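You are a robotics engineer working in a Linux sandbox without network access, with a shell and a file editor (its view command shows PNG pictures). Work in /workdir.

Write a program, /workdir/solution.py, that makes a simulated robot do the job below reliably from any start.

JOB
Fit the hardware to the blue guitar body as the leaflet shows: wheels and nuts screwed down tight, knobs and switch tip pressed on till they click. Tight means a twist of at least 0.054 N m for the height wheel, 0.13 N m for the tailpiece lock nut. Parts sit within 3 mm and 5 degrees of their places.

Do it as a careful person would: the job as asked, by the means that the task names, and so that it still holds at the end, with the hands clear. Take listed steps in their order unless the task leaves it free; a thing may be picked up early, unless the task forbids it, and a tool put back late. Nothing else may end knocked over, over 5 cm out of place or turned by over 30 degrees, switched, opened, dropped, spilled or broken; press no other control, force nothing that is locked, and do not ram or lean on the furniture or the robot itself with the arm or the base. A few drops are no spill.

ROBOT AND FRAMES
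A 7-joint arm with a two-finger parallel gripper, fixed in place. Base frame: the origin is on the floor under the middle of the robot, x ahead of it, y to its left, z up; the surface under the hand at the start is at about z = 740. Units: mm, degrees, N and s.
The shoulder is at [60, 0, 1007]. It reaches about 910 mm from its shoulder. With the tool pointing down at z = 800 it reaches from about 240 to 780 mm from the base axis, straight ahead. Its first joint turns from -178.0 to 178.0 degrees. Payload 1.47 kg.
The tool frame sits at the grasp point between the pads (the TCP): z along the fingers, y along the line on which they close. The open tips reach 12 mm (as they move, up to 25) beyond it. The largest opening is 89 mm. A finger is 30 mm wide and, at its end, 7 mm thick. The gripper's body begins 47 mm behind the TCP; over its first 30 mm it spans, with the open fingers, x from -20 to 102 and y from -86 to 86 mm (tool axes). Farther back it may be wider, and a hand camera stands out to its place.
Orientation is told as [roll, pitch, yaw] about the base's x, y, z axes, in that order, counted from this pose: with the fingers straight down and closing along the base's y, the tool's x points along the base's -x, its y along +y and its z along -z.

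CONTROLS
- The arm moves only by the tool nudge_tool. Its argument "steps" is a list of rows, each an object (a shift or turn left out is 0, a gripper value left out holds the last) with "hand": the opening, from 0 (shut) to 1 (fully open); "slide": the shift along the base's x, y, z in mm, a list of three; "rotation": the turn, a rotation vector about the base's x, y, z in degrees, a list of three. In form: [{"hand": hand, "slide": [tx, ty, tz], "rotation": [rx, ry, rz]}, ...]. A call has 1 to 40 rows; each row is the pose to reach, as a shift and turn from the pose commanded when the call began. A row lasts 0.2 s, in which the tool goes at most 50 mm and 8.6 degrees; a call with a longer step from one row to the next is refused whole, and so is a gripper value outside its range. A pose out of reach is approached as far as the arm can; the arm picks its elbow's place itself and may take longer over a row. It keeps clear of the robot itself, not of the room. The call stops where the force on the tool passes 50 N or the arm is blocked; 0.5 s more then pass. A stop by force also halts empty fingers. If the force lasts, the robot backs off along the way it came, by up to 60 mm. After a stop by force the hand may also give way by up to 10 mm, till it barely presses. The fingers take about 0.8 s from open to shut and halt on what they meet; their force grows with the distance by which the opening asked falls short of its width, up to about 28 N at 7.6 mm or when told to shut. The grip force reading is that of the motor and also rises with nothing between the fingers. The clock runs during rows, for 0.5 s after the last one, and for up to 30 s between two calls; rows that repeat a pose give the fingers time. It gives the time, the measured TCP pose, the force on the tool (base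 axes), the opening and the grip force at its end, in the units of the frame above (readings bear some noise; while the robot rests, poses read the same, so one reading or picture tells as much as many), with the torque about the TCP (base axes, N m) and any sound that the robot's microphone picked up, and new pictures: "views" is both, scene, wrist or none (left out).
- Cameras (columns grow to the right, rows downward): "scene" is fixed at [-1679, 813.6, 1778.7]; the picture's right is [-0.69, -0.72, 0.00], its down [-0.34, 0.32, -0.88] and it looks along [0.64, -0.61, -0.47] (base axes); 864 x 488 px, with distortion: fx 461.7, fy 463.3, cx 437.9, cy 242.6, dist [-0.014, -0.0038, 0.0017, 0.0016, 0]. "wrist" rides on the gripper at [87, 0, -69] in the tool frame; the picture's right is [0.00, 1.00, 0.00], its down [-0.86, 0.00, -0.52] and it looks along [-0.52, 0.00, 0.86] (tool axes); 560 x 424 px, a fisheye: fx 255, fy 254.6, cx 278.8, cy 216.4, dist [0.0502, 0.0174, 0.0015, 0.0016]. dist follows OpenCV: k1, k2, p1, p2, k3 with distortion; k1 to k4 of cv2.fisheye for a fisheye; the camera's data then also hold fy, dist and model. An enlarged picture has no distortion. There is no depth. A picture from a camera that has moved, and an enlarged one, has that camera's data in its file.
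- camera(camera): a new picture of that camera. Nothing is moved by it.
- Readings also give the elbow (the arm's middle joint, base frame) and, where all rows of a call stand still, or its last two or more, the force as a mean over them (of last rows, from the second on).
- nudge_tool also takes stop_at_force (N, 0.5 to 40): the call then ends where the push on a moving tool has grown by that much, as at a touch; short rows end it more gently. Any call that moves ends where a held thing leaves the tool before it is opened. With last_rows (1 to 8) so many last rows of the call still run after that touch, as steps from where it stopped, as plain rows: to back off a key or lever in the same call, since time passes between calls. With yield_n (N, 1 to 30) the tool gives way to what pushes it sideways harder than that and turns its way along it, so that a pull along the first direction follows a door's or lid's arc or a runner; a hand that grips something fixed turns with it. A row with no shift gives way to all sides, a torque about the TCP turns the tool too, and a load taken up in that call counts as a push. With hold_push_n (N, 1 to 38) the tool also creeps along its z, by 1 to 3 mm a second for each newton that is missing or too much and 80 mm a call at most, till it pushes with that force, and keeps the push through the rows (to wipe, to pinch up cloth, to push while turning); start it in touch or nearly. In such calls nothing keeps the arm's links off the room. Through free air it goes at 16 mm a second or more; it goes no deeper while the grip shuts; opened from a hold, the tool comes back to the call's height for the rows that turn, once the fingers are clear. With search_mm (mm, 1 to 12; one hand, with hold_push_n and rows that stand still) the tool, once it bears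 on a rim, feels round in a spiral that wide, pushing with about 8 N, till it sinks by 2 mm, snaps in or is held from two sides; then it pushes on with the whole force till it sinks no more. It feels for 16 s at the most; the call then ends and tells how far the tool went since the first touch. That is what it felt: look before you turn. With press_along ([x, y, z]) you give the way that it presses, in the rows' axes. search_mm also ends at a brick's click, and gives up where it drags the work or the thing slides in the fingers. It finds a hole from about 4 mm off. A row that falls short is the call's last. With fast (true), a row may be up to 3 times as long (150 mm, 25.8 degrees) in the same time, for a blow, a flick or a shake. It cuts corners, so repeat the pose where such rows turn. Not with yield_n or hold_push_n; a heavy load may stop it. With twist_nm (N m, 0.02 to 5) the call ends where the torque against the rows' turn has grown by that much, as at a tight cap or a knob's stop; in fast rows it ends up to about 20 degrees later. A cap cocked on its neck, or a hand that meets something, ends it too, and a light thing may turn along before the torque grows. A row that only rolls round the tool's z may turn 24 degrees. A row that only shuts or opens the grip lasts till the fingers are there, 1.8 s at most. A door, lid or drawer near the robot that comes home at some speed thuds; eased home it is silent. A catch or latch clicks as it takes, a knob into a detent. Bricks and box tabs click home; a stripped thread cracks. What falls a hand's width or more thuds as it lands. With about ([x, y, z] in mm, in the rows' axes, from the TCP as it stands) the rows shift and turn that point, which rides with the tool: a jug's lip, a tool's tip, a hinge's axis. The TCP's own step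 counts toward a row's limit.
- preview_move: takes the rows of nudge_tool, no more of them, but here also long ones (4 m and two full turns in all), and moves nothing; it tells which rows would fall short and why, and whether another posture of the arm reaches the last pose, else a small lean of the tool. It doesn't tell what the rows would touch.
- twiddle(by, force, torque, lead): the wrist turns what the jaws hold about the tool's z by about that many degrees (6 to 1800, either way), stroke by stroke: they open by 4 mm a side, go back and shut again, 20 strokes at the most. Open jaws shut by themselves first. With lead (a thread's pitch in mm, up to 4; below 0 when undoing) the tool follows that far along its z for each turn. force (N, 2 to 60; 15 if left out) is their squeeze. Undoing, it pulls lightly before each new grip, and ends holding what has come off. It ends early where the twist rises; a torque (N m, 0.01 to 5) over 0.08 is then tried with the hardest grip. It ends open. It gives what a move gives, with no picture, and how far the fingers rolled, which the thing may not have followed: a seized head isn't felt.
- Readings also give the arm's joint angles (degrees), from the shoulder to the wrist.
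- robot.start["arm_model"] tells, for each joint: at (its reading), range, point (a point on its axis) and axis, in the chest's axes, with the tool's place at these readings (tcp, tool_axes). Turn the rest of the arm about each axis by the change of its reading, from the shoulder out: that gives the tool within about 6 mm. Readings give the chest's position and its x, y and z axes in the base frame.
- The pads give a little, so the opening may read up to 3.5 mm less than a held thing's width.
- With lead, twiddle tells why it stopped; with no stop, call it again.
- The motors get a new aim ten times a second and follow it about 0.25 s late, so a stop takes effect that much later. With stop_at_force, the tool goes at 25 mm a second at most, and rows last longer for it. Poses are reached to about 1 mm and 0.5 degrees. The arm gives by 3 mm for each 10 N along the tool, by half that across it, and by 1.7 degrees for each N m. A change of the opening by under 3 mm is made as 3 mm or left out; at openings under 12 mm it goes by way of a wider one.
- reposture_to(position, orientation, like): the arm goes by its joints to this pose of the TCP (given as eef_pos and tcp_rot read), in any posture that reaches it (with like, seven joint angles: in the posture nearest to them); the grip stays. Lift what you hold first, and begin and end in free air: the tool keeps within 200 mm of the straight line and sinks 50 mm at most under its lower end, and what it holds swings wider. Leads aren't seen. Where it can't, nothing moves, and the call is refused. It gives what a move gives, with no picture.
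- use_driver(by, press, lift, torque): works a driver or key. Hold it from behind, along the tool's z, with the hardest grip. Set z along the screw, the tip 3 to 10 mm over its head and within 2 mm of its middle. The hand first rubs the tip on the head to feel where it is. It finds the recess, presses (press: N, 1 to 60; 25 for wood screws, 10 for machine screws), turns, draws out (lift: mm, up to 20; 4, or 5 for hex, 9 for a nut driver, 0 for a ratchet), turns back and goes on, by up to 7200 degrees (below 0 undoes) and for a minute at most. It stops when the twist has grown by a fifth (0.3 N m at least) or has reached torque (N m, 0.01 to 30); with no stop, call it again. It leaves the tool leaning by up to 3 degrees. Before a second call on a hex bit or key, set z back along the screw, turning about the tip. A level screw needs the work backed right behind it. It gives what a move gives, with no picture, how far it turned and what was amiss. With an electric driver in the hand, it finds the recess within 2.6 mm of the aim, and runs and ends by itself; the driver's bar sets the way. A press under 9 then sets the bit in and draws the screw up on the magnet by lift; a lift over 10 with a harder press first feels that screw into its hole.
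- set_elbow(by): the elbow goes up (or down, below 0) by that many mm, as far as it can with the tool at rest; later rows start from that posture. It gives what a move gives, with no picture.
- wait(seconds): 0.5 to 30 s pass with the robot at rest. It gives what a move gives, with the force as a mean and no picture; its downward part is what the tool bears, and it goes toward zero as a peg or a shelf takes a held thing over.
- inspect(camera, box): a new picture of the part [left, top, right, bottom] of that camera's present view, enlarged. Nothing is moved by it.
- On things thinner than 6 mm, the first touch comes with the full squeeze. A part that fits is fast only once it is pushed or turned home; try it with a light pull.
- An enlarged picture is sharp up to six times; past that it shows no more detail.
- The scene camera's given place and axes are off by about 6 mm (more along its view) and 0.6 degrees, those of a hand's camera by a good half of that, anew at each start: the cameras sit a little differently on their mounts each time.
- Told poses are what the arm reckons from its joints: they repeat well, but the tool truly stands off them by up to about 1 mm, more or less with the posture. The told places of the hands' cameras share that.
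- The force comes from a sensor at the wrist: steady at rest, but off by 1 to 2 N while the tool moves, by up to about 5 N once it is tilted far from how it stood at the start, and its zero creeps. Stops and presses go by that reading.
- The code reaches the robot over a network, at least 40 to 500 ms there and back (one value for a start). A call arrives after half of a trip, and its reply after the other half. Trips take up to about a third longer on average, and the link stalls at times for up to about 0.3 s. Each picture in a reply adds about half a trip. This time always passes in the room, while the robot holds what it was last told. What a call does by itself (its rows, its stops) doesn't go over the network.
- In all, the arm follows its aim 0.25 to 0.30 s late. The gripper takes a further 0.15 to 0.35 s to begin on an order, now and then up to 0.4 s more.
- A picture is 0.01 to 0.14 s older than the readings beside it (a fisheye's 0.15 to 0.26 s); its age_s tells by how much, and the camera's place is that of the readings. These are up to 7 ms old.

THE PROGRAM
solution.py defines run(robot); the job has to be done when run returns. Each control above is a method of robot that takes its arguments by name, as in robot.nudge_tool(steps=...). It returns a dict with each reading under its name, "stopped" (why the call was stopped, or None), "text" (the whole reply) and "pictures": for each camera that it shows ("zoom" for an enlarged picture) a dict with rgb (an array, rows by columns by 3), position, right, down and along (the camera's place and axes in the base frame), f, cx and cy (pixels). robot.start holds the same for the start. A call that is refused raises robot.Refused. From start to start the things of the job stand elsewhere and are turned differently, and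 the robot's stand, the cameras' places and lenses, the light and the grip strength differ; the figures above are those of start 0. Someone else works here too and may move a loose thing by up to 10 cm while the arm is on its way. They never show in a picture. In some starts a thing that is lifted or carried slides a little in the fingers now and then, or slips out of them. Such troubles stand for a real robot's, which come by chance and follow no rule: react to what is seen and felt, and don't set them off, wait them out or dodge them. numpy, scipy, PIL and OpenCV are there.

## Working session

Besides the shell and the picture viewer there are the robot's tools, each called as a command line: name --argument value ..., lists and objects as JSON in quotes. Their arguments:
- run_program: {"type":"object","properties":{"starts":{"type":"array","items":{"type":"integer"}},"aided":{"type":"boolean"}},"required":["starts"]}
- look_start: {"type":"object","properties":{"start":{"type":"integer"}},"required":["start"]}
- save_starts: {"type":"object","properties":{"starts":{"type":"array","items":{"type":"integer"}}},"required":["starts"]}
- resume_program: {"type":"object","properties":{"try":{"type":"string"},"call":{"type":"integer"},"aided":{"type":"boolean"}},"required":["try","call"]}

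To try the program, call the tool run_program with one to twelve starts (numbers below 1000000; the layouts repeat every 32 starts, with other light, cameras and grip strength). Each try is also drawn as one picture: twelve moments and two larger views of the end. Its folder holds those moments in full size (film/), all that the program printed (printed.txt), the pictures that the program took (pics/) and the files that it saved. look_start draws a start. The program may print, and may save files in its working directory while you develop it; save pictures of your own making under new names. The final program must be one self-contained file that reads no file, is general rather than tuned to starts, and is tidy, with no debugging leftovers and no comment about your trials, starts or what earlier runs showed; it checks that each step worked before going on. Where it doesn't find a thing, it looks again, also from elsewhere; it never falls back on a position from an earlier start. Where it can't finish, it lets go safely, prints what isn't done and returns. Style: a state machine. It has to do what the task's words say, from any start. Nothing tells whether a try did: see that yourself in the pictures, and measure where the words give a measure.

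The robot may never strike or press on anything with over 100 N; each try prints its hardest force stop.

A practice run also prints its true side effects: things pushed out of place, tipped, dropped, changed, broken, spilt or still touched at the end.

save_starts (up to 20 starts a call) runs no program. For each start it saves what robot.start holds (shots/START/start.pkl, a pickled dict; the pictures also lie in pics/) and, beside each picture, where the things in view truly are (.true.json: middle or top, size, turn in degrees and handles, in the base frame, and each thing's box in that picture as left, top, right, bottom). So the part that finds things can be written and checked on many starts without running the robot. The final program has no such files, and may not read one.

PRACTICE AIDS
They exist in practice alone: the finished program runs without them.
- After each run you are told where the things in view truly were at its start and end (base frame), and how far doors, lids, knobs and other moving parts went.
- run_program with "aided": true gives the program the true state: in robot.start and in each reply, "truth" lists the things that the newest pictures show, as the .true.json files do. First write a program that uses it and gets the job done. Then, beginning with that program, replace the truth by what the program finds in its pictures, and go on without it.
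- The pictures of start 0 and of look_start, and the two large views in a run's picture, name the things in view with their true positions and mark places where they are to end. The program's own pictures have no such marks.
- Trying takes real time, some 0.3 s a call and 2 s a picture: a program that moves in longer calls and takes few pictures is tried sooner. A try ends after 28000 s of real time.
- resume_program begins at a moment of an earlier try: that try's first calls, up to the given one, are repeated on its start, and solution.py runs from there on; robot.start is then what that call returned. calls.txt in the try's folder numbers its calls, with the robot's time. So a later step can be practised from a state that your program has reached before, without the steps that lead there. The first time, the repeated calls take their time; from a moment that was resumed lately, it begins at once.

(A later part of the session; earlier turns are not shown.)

```bash
cd /workdir/src && cat a_geom.py b_shape.py c_vision.py d_parts.py
```

```text
import collections
import contextlib
import enum
import functools
import itertools
import math
from typing import NamedTuple

import cv2
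import numpy as np
from scipy.spatial import ConvexHull
from scipy.spatial.transform import Rotation

# ---------------------------------------------------------------- geometry

X, Y, Z = np.eye(3)


def unit(v):
    v = np.asarray(v, float)
    return v / (np.linalg.norm(v, axis=-1, keepdims=True) + 1e-12)


def spin(vector):
    """Rotation matrix of a rotation vector in radians."""
    return cv2.Rodrigues(np.asarray(vector, float))[0]


def turn(axis, degrees):
    return spin(unit(axis) * math.radians(degrees))


def turn_vector(R):
    """Rotation vector of a matrix, in degrees."""
    return Rotation.from_matrix(R).as_rotvec(degrees=True)


def angle(a, b):
    return math.degrees(math.acos(np.clip(unit(a) @ unit(b), -1, 1)))


def swing(a, b):
    """The shortest rotation that takes direction a to direction b."""
    axis = np.cross(a, b)
    if np.linalg.norm(axis) < 1e-9:
        axis = np.cross(a, X if abs(unit(a)[0]) < 0.9 else Y)
    return turn(axis, angle(a, b))


def bearing(v):
    return math.degrees(math.atan2(v[1], v[0]))


def heading(degrees):
    return np.array([math.cos(math.radians(degrees)), math.sin(math.radians(degrees)), 0.0])


def wrap(degrees):
    return (degrees + 180) % 360 - 180


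def plan_distance(a, b):
    return np.linalg.norm((np.asarray(a) - b)[..., :2], axis=-1)


class Pose:
    """A rigid placement: axes R and origin p."""

    def __init__(self, p=(0, 0, 0), R=np.eye(3)):
        self.p, self.R = np.array(p, float), np.array(R, float)

    def __matmul__(self, other):
        if isinstance(other, Pose):
            return Pose(self.R @ other.p + self.p, self.R @ other.R)
        return np.asarray(other, float) @ self.R.T + self.p

    def inverse(self):
        return Pose(-self.R.T @ self.p, self.R.T)

    def local(self, points):
        return (np.asarray(points, float) - self.p) @ self.R

    def shifted(self, by):
        return Pose(self.p + by, self.R)

    def turned(self, R, about):
        return Pose(about + R @ (self.p - about), R @ self.R)

    @property
    def axis(self):
        return self.R[:, 2]


# ---------------------------------------------------------------- shapes


class Edges:
    """Points on a shape's edges, with tangents and the normals of the two faces that meet there.

    Each shows where it is part of the outline; one with a crease weight also shows on the inside.
    """

    def __init__(self, rows):
        self.rows = rows = np.asarray(rows, float).reshape(-1, 13)
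        self.point, self.tangent = rows[:, 0:3], rows[:, 3:6]
        self.face1, self.face2, self.crease = rows[:, 6:9], rows[:, 9:12], rows[:, 12]

    def __add__(self, other):
        return Edges(np.vstack([self.rows, other.rows]))

    def placed(self, pose):
        turned = [v @ pose.R.T for v in (self.tangent, self.face1, self.face2)]
        return Edges(np.column_stack([pose @ self.point, *turned, self.crease]))


def rounded_path(half, sides):
    """Points round a rectangle (which may shrink to a line or a point), with outward normals."""
    angles = (np.arange(sides) * 360 / sides).reshape(4, -1)
    points, normals = [], []
    for quarter, sign in zip(angles, ((1, 1), (-1, 1), (-1, -1), (1, -1))):
        for a in [*quarter, quarter[0] + 90]:
            points.append([sign[0] * half[0], sign[1] * half[1], 0.0])
            normals.append(heading(a))
    return np.array(points), np.array(normals)


def swept_edges(path, normals, profile, pitch, upright=0.0):
    """Edges of a profile of (offset, height, crease) points swept round a closed path."""
    rings = [path + r * normals + z * Z for r, z, _ in profile]
    along = np.roll(rings[int(np.argmax([r for r, _, _ in profile]))], -1, 0)
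    along = along - rings[int(np.argmax([r for r, _, _ in profile]))]
    keep = np.linalg.norm(along, axis=1) > 1e-6
    outward = unit(np.cross(along[keep], Z))
    slopes = [(0.0, -1.0)] + [unit([b[1] - a[1], a[0] - b[0]]) for a, b in zip(profile, profile[1:])] + [(0.0, 1.0)]
    faces = [outward * nr + nz * Z for nr, nz in slopes]
    rows = []
    for k, ring in enumerate(rings):
        start, step = ring[keep], np.roll(ring, -1, 0)[keep] - ring[keep]
        ends = np.cumsum(np.linalg.norm(step, axis=1))
        count = max(12, int(ends[-1] / pitch))
        for s in (np.arange(count) + 0.5) * ends[-1] / count:
            i = int(np.searchsorted(ends, s))
            at = start[i] + step[i] - unit(step[i]) * (ends[i] - s)
            rows.append([*at, *unit(step[i]), *faces[k][i], *faces[k + 1][i], profile[k][2]])
        if k + 1 < len(rings) and profile[k + 1][1] != profile[k][1]:
            rise = rings[k + 1][keep] - start
            count = int(np.linalg.norm(rise[0]) / pitch + 0.3)
            for i in range(len(start)):
                for s in (np.arange(count) + 0.5) / max(count, 1):
                    rows.append([*(start[i] + s * rise[i]), *unit(rise[i]), *faces[k + 1][i], *faces[k + 1][i - 1], upright])
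    return Edges(rows)


def marking(at, radius, half=(0, 0), facing=1, pitch=1.2, weight=1.0):
    """A closed line drawn on a flat face that looks up (facing 1) or down (-1)."""
    edges = swept_edges(*rounded_path(half, 32), [(radius, 0, weight)], pitch).placed(Pose(at))
    edges.face1[:] = edges.face2[:] = facing * Z
    return edges


class Solid:
    """A profile of (radius, height, crease) points swept round a rectangle of the given half sizes."""

    def __init__(self, profile, half=(0, 0), at=(0, 0, 0), sides=32):
        self.profile, self.half, self.at, self.sides = profile, np.array(half, float), np.array(at, float), sides
        self.radii, self.heights = np.array(profile, float)[:, :2].T

    def edges(self, pitch):
        return swept_edges(*rounded_path(self.half, self.sides), self.profile, pitch).placed(Pose(self.at))

    def distance(self, points):
        """About how far points lie outside (below 0: inside)."""
        q = points - self.at
        over = np.abs(q[..., :2]) - self.half
        side = np.linalg.norm(np.maximum(over, 0), axis=-1) + np.minimum(over.max(-1), 0)
        side = side - np.interp(q[..., 2], self.heights, self.radii)
        end = np.maximum(self.heights[0] - q[..., 2], q[..., 2] - self.heights[-1])
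        return np.hypot(np.maximum(side, 0), np.maximum(end, 0)) + np.minimum(np.maximum(side, end), 0)

    def hull(self):
        path, normals = rounded_path(self.half, 24)
        return np.vstack([path + r * normals + z * Z for r, z, _ in self.profile]) + self.at


def block(low, high):
    low, high = np.array(low, float), np.array(high, float)
    return Solid([(0.01, low[2], 1), (0.01, high[2], 1)], (high - low)[:2] / 2, [*(low + high)[:2] / 2, 0])


# ---------------------------------------------------------------- pictures and edge fitting


def sample(image, uv):
    """Values of an image at an array of pixel positions."""
    flat = np.asarray(uv, np.float32).reshape(-1, 2)
    padded = np.vstack([flat, np.zeros((-len(flat) % 512 + 512, 2), np.float32)]).reshape(-1, 512, 2)
    values = cv2.remap(image, padded, None, cv2.INTER_LINEAR, borderMode=cv2.BORDER_CONSTANT)
    return values.reshape(-1, *image.shape[2:])[:len(flat)].reshape(*uv.shape[:-1], *image.shape[2:])


class View:
    """An enlarged picture (a pinhole one) with its camera, and where its edges are."""

    def __init__(self, picture, seat, mount, opening):
        self.rgb = np.ascontiguousarray(picture["rgb"])
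        self.f, self.centre = picture["f"], np.array([picture["cx"], picture["cy"]])
        axes = np.array([picture["right"], picture["down"], picture["along"]]).T
        self.told = Pose(picture["position"], Rotation.from_matrix(axes).as_matrix())
        self.camera, self.tool, self.opening = self.told @ mount, self.told @ seat.inverse(), opening
        self.tensors = {}

    def project(self, points):
        q = self.camera.local(points)
        return self.centre + self.f * q[..., :2] / np.maximum(q[..., 2:], 1.0)

    def on_level(self, uv, z):
        """Where the rays through pixels meet the level z."""
        flat = (np.asarray(uv, float) - self.centre) / self.f
        rays = np.concatenate([flat, np.ones_like(flat[..., :1])], -1) @ self.camera.R.T
        return self.camera.p + rays * (z - self.camera.p[2]) / np.minimum(rays[..., 2:], -1e-3)

    def scale(self, point):
        """Pixels for each millimetre at a point."""
        return self.f / max(self.camera.local(point)[2], 1.0)

    def shows(self, uv):
        return ((uv > 3) & (uv < np.subtract(self.rgb.shape[1::-1], 4))).all(-1)

    def behind_hand(self, points):
        return behind_hand(self.tool.local(points), self.tool.local(self.camera.p), self.opening)

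    def tensor(self, blur):
        """Colour gradients as (xx - yy, 2 xy), in units of the weakest edge that counts."""
        if blur not in self.tensors:
            image = cv2.GaussianBlur(np.sqrt(self.rgb.astype(np.float32) + 12), (0, 0), blur)
            gx, gy = (cv2.Sobel(image, cv2.CV_32F, *d) * blur / 8 for d in ((1, 0), (0, 1)))
            floor = 3.0 * math.sqrt(np.percentile((gx * gx + gy * gy).sum(2)[::3, ::3], 35)) + 0.1
            self.tensors[blur] = np.dstack([(gx * gx - gy * gy).sum(2), 2 * (gx * gy).sum(2)]) / floor ** 2
        return self.tensors[blur]

    def contrast(self, uv, normal, blur):
        """Strength of the edge across the given normals at pixels."""
        t = sample(self.tensor(blur), uv)
        nx, ny = normal[..., 0], normal[..., 1]
        along = t[..., 0] * (nx * nx - ny * ny) + t[..., 1] * 2 * nx * ny
        return np.sqrt(np.maximum(3 * along - 2 * np.hypot(t[..., 0], t[..., 1]), 0))


def projected_edges(edges, pose, view):
    """The edge points that would show if nothing stood before them, with their pixels, normals there and weights."""
    sight = unit(pose.local(view.camera.p) - edges.point)
    a, b, end_on = (np.einsum("ij,ij->i", sight, v) for v in (edges.face1, edges.face2, edges.tangent))
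    weight = np.where(a * b < 0, 1.0, edges.crease * (np.minimum(a, b) > 0.12)) * (np.abs(end_on) < 0.96)
    index = np.flatnonzero(weight)
    points = pose @ edges.point[index]
    uv = view.project(points)
    along = view.project(points + 0.2 * edges.tangent[index] @ pose.R.T) - uv
    return points, uv, unit(along[:, ::-1] * [1, -1]), weight[index]


def match_edges(edges, pose, view, reach, hidden=None, shift=(0, 0)):
    """For each edge point that shows: where it is, its normal in the picture, and the way to the best edge near it."""
    points, uv, normal, weight = projected_edges(edges, pose, view)
    uv = uv + shift
    keep = view.shows(uv)
    if hidden is not None and keep.any():
        keep[keep] = ~hidden(points[keep], view)
    points, uv, normal, weight = points[keep], uv[keep], normal[keep], weight[keep]
    scale = view.scale(points.mean(0)) if len(points) else 1.0
    span = max(reach * scale, 2.5)
    blur = 1.2 if span < 14 else 2.4
    steps = np.linspace(-span, span, 2 * int(span / blur * 1.3 + 1) + 1)
    strength = view.contrast(uv[:, None] + steps[:, None] * normal[:, None], normal[:, None], blur)
    left, mid, right = strength[:, :-2], strength[:, 1:-1], strength[:, 2:]
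    merit = (mid >= left) * (mid > right) * mid ** 2 / (mid ** 2 + 1.5) * (1 + 0.1 * np.log1p(mid))
    merit *= 1 - 0.6 * np.abs(steps[1:-1]) / span
    rows, best = np.arange(len(points)), merit.argmax(1)
    l, m, r = left[rows, best], mid[rows, best], right[rows, best]
    gap = steps[best + 1] + (steps[1] - steps[0]) * np.clip(0.5 * (l - r) / (l - 2 * m + r - 1e-9), -0.5, 0.5)
    found = (merit[rows, best] > 0) * m ** 2 / (m ** 2 + 1.5)
    return points, normal, gap, found, weight, scale


def edge_equations(points, normal, view, about):
    """How each gap closes as the shape moves (shift, turn about a point) and as the camera does."""
    q = view.camera.local(points)
    pull = np.column_stack([normal, -(normal * q[:, :2]).sum(1) / q[:, 2]]) * view.f / q[:, 2:]
    world = pull @ view.camera.R.T
    return np.hstack([world, np.cross(points - about, world)]), -np.hstack([pull, np.cross(q, pull)])


def trust(gap, found, weight, reach, scale):
    """Weights of matched edges, such that stray ones count for little."""
    spread = max(0.35 * reach * scale, 0.7)
    return weight * found / (1 + (gap / spread) ** 2) ** 2 / spread ** 2


def fit_pose(edges, pose, views, reaches, slack, hidden=None, axes=np.eye(3)):
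    """Moves a shape till its edges lie on those in the views.

    slack: how far (mm along, degrees about the given axes) the shape is thought to be from where it starts.
    """
    prior, both = pose, np.kron(np.eye(2), axes)
    stiffness = both @ np.diag(8 / np.r_[slack[:3], np.radians(slack[3:])] ** 2) @ both.T
    for reach in reaches:
        H, g = stiffness.copy(), stiffness @ np.r_[prior.p - pose.p, np.radians(turn_vector(prior.R @ pose.R.T))]
        for view in views:
            points, normal, gap, found, weight, scale = match_edges(edges, pose, view, reach, hidden)
            J = edge_equations(points, normal, view, pose.p)[0]
            w = trust(gap, found, weight, reach, scale)
            H += J.T @ (J * w[:, None])
            g += J.T @ (w * gap)
        step = np.linalg.solve(H, g)
        pose = Pose(pose.p + step[:3], spin(step[3:]) @ pose.R)
    return pose


def agreement(edges, pose, views, hidden=None, within=0.3):
    """The share of a shape's visible edges that the views show, and how many points that rests on."""
    good = total = 0.0
    for view in views:
        _, _, gap, found, weight, scale = match_edges(edges, pose, view, 3 * within, hidden)
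        good += (weight * np.minimum(1.25 * found, 1) / (1 + (gap / max(within * scale, 1.0)) ** 4)).sum()
        total += weight.sum()
    return good / (total + 5), total


class EdgeMap:
    """Where a view has edges in each of eight directions, in hundredths on a coarse grid. Known edges count neither way."""

    EVEN = 0.45

    def __init__(self, view, cell, span, known=()):
        self.view, self.cell, self.span = view, cell, span
        t = view.tensor(1.2)
        size = 2 * np.hypot(t[..., 0], t[..., 1])
        maps = []
        for a in np.arange(8) * np.pi / 4:
            power = np.maximum(3 * (t[..., 0] * math.cos(a) + t[..., 1] * math.sin(a)) - size, 0)
            found = cv2.dilate(power / (power + 1.5), np.ones((cell + 1,) * 2, np.uint8))[::cell, ::cell]
            maps.append(cv2.GaussianBlur(found, (0, 0), 0.6) - self.EVEN)
        self.maps = np.rint(100 * np.array(maps)).astype(np.int8)
        for edges, pose in known:
            self.discount(edges, pose)
        padded = np.pad(self.maps, ((0, 0), (2 * span,) * 2, (2 * span,) * 2))
        self.windows = np.lib.stride_tricks.sliding_window_view(padded, (2 * span + 1,) * 2, (1, 2))

    def places(self, edges, pose, border):
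        """Direction, row, column and weight of the edge points that face the view and lie in it or its border."""
        points, uv, normal, weight = projected_edges(edges, pose, self.view)
        column, row = np.rint(uv / self.cell).astype(int).T + border
        keep = (np.minimum(row, column) >= 0) & (row < self.maps.shape[1] + 2 * border) & (column < self.maps.shape[2] + 2 * border)
        direction = np.rint(np.arctan2(normal[:, 1], normal[:, 0]) * 8 / np.pi).astype(int) % 8
        return direction[keep], row[keep], column[keep], weight[keep], points[keep]

    def discount(self, edges, pose):
        direction, row, column, _, points = self.places(edges, pose, 0)
        if len(points):
            mask = np.zeros(self.maps.shape, np.uint8)
            for nearby in (-1, 0, 1):
                mask[(direction + nearby) % 8, row, column] = 1
            radius = 1 + round(2.0 * self.view.scale(points.mean(0)) / self.cell)
            mask = np.array([cv2.dilate(m, np.ones((2 * radius + 1,) * 2, np.uint8)) for m in mask])
            self.maps[mask > 0] = np.minimum(self.maps[mask > 0], 0)

    def scores(self, edges, pose, hidden=None):
        """How well a shape's edges are met, for each shift by whole cells."""
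        direction, row, column, weight, points = self.places(edges, pose, self.span)
        if hidden is not None:
            weight = weight * ~hidden(points, self.view)
        return np.einsum("i,ijk->jk", weight.astype(np.float32), self.windows[direction, row, column])

    def best_shift(self, edges, pose, hidden=None):
        """The shift in pixels that lays a shape best on the edges."""
        scores = self.scores(edges, pose, hidden)
        return (np.array(np.unravel_index(scores.argmax(), scores.shape))[::-1] - self.span) * self.cell


# ---------------------------------------------------------------- the things of the job (mm)

BODY_OUTLINE = [
    (210, -6), (208, 50), (202, 78), (192, 102), (177, 123), (158, 138), (138, 148), (117, 154), (90, 154), (66, 150),
    (49, 144), (28, 133), (-13, 112), (-30, 105), (-48, 103), (-61, 106), (-102, 122), (-124, 126), (-145, 127),
    (-165, 126), (-188, 118), (-196, 110), (-204, 98), (-206, 90), (-204, 78), (-192, 66), (-171, 56), (-162, 49),
    (-155, 40), (-150, 28), (-143, 27), (-143, -27), (-148, -28), (-145, -48), (-146, -56), (-150, -62), (-165, -76),
    (-170, -86), (-169, -96), (-164, -106), (-156, -114), (-146, -118), (-132, -120), (-112, -121), (-83, -117),
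    (-37, -105), (-25, -104), (-17, -106), (0, -112), (26, -131), (44, -142), (70, -152), (96, -156), (119, -156),
    (144, -151), (162, -142), (177, -128), (192, -106), (202, -79), (208, -50)]
BODY_HEIGHT = 44.0
BOARD_HALF, BOARD_HEIGHT, BOARD_RIM = (450.0, 175.0), 13.0, 4.0
BENCH_FRONT, BENCH_HALF = -210.0, 645.0
CAVITY_HALF, CAVITY_DEPTH = (19.85, 35.85), 17.0

# Places on the body: from the middle of its top, towards the tail and away from the knobs.
NECK_CAVITY, BRIDGE_CAVITY, SWITCH = (-91, 0), (11, 0), (-111, 84)
POSTS, STUDS = [(55, 37), (55, -37)], [(99, 41), (99, -41)]
INNER_POTS, OUTER_POTS = [(71, -88), (123, -76)], [(101, -128), (153, -112)]

POST = [Solid([(2, 0, 0), (2, 18, 0.3), (1, 19, 1)])]
STUD = [Solid([(3, 0, 0), (3, 25, 0.3), (2, 26, 1)])]
POT = [Solid([(3, 2, 0), (3, 10.1, 1), (2.17, 11, 1)])]
LEVER = [Solid([(6, 0, 0), (6, 5, 0.5), (5, 6, 1)]), Solid([(3.6, 6, 0), (3.6, 11.5, 1)]),
         Solid([(1.75, 11.5, 0), (1.75, 21.4, 0.3), (1.16, 22, 1)])]
FITTINGS = ([(at, POST) for at in POSTS] + [(at, STUD) for at in STUDS]
            + [(at, POT) for at in INNER_POTS + OUTER_POTS] + [(SWITCH, LEVER)])

GREY, CREAM, YELLOW = (-1, 0.23), (-1, 0.45), (0.23, 1)


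def joined(list_of_edges):
    return sum(list_of_edges[1:], list_of_edges[0])


class Kind:
    """A kind of part: its solids about its foot's middle, the lines drawn on it, and how it is held.

    pitch: spacing of its edge points; tint: how much redder than blue it may look;
    waist: height at which the jaws meet it; tips: height of the finger tips when it is held upright;
    beneath: solids that do not show from above.
    """

    def __init__(self, name, solids, marks, pitch, waist, tips, tint=GREY, beneath=()):
        self.name, self.pitch, self.waist, self.tips, self.tint = name, pitch, waist, tips, tint
        self.solids = [*solids, *beneath]
        self.edges = joined([s.edges(pitch) for s in solids] + marks)
        self.hull = np.vstack([s.hull() for s in self.solids])
        self.half, self.height = self.hull[:, :2].max(0), self.hull[:, 2].max()
        self.middle = Z * self.height / 2
        self.radius = np.linalg.norm(self.hull - self.middle, axis=1).max()
        self.round = not solids[0].half.any()

    def distance(self, points):
        return np.min([s.distance(points) for s in self.solids], 0)


def eased(radius, height, edge, half):
    """A solid whose upper and lower edges are rounded."""
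    lower = [(radius - edge + 0.01, 0, 0), (radius - 0.3 * edge, 0.3 * edge, 0.4), (radius, edge, 0)]
    return Solid(lower + [(r, height - z, crease) for r, z, crease in lower[::-1]], half, sides=16)


def bore(radius, height=0.0, y=0.0):
    """The mouth of a hole, in a part's foot or at a height in its top."""
    return marking((0, y, height), radius, facing=1 if height else -1, pitch=0.8 if y == 0 else 1.2)


def bores(spacing, radius, height):
    return [bore(radius, z, y) for y in (-spacing, spacing) for z in (0, height)]


def knob(name, tint):
    return Kind(name, [Solid([(12.5, 0, 1), (11.9, 12.5, 0.4), (10.6, 14, 0.4)])],
                [marking((0, 0, 14.2), 7), bore(3.3)], 1.3, 6.5, 3.0, tint)


def humbucker(name, tint):
    poles = [marking((x, y, 26.5), 2.3) for x in (-9, 9) for y in range(-25, 26, 10)]
    return Kind(name, [eased(2.2, 26.2, 2.2, (16.75, 32.75))], poles, 2.0, 13, 15, tint)


SADDLES = [Solid([(0.1, 10.1, 0), (0.1, 13.3, 0.7)], (1.2, 4.1), (0, 10.4 * (i - 2.5), 0), 4) for i in range(6)]
SPACER = Kind("spacer", [Solid([(6.5, 0, 1), (6.5, 7.6, 1)])], [bore(3.3), bore(3.3, 7.6)], 0.9, 3.8, 1.0)
WHEEL = Kind("height wheel", [Solid([(8.85, 2.5, 1), (8.85, 6.8, 1)])], [bore(4.5), bore(2.3), bore(2.3, 6.8)],
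             1.0, 4.6, 0.0, YELLOW, beneath=[Solid([(4.5, 0, 1), (4.5, 2.5, 0)])])
TAILPIECE = Kind("tailpiece", [eased(8.9, 11, 1.0, (0, 41))], bores(41, 3.8, 11), 2.0, 5.5, 1.5)
BRIDGE = Kind("bridge", [eased(6.4, 10.1, 0.7, (0, 36.6)), *SADDLES], bores(37, 2.6, 10.1), 1.8, 5, 1.3)
NUT = Kind("lock nut", [Solid([(8.35, 0, 1), (8.35, 9, 0.5), (7.7, 9.1, 0), (7.6, 10.3, 0), (7, 11, 1)])],
           [bore(3.2)], 1.0, 4.8, 2.2)
BLACK_HUMBUCKER, GOLD_HUMBUCKER = humbucker("black humbucker", GREY), humbucker("gold humbucker", YELLOW)
PICKUP_RING = Kind("pickup ring", [Solid([(2, 0, 1), (2, 6.7, 1)], (21, 43.5))],
                   [marking((0, 0, z), 0.01, (19.5, 35.4), 1 if z else -1, 2.0) for z in (0, 6.7)], 2.0, 3.3, 0.8, CREAM)
AMBER_KNOB, BLACK_KNOB = knob("amber knob", YELLOW), knob("black knob", GREY)
SWITCH_RING = Kind("switch ring", [Solid([(17, 0, 0.3), (17, 1.6, 1)])], [bore(6.5), bore(6.5, 1.6)], 1.5, 0.8, -2.8, CREAM)
SWITCH_TIP = Kind("switch tip", [Solid([(3.85, 0, 1), (5, 11.2, 0), (4, 14.8, 0), (1.8, 16, 0)])],
                  [bore(2.1)], 0.7, 9.5, 4.0, CREAM)
TIP_LYING_HEIGHT, TIP_LYING_TILT = 4.8, 88.7

# Kinds of the same shape; kinds that are the same either way up; kinds that may lie so low that the fingers go to the ground.
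SHAPES = [[SPACER], [WHEEL], [NUT], [SWITCH_TIP], [SWITCH_RING], [AMBER_KNOB, BLACK_KNOB],
          [TAILPIECE], [BRIDGE], [PICKUP_RING], [GOLD_HUMBUCKER, BLACK_HUMBUCKER]]
REVERSIBLE = [SPACER, TAILPIECE, PICKUP_RING, SWITCH_RING]
LOW_KINDS = [WHEEL, SWITCH_RING, SWITCH_TIP]


class Step(NamedTuple):
    """A part's place, and the heights of its foot over the body: clear of its pin or rim, caught on it, and home.

    snug: the height to which it slides, if it has to be screwed (with a lead, to a torque) or pressed from there.
    """
    kind: Kind
    at: tuple
    clear: float
    caught: float
    home: float
    snug: float = None
    lead: float = 0.0
    torque: float = 0.0
    clicks: bool = False


# In the leaflet's order.
STEPS = [*(Step(SPACER, at, 26, 23.5, 0) for at in STUDS),
         *(Step(WHEEL, at, 19, 16.5, 0, snug=2.5, lead=0.7, torque=0.054) for at in POSTS),
         Step(TAILPIECE, (99, 0), 26, 23, 7.6),
         Step(BRIDGE, (55, 0), 19, 16, 6.8),
         *(Step(NUT, at, 26, 25.1, 18.5, snug=24.5, lead=1.0, torque=0.13) for at in STUDS),
         Step(BLACK_HUMBUCKER, BRIDGE_CAVITY, 0, -3.5, -15.8),
         Step(GOLD_HUMBUCKER, NECK_CAVITY, 0, -3.5, -15.8),
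         *(Step(PICKUP_RING, at, 10.4, 7, 0) for at in (BRIDGE_CAVITY, NECK_CAVITY)),
         *(Step(AMBER_KNOB, at, 11, 8.5, 2.6, snug=3.6, clicks=True) for at in INNER_POTS),
         *(Step(BLACK_KNOB, at, 11, 8.5, 2.6, snug=3.6, clicks=True) for at in OUTER_POTS),
         Step(SWITCH_RING, SWITCH, 6, 4.7, 0),
         Step(SWITCH_TIP, SWITCH, 22, 19.5, 12, snug=17, clicks=True)]

# The work board's stands: place, the parts that wait on them, and the stand itself.
STAND_HEIGHT = 8.0
PEG = [Solid([(5, 0, 0), (5, 8, 1)]), Solid([(2, 8, 0), (2, 12, 1)])]
RAILS = [block((-19, y - 3, 0), (19, y + 3, 8)) for y in (-41, 41)]
STANDS = [((275, -125), WHEEL, PEG), ((330, -125), WHEEL, PEG), ((275, -68), SPACER, PEG), ((330, -68), SPACER, PEG),
          ((400, -100), SWITCH_RING, [Solid([(11, 0, 0), (11, 8, 1)]), Solid([(5.5, 8, 0), (5.5, 12, 1)])]),
          ((400, -25), None, [Solid([(6, 0, 0), (6, 8, 1)]), Solid([(1.5, 8, 0), (1.5, 12, 1)])]),
          ((-325, 0), PICKUP_RING, RAILS), ((-405, 0), PICKUP_RING, RAILS)]


def body_edges():
    """Edges of the bare body: its outline, and its exact features."""
    path = np.column_stack([BODY_OUTLINE, np.zeros(len(BODY_OUTLINE))])
    outline = swept_edges(path, 0 * path, [(0, -BODY_HEIGHT, 0), (0, -1.5, 1)], 5.0)
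    cavities = [marking((*at, -0.15), 0.5, np.subtract(CAVITY_HALF, 0.5), pitch=2.0) for at in (NECK_CAVITY, BRIDGE_CAVITY)]
    fittings = [s.edges(1.0).placed(Pose((*at, 0))) for at, solids in FITTINGS for s in solids]
    return outline, joined(cavities + fittings)


OUTLINE_EDGES, EXACT_EDGES = body_edges()
BOARD_EDGES = (Solid([(0.01, -BOARD_HEIGHT, 1), (0.01, 0, 1)], BOARD_HALF, sides=4).edges(2.0)
               + marking((0, 0, 0), 0.01, np.subtract(BOARD_HALF, BOARD_RIM), pitch=2.0))
```

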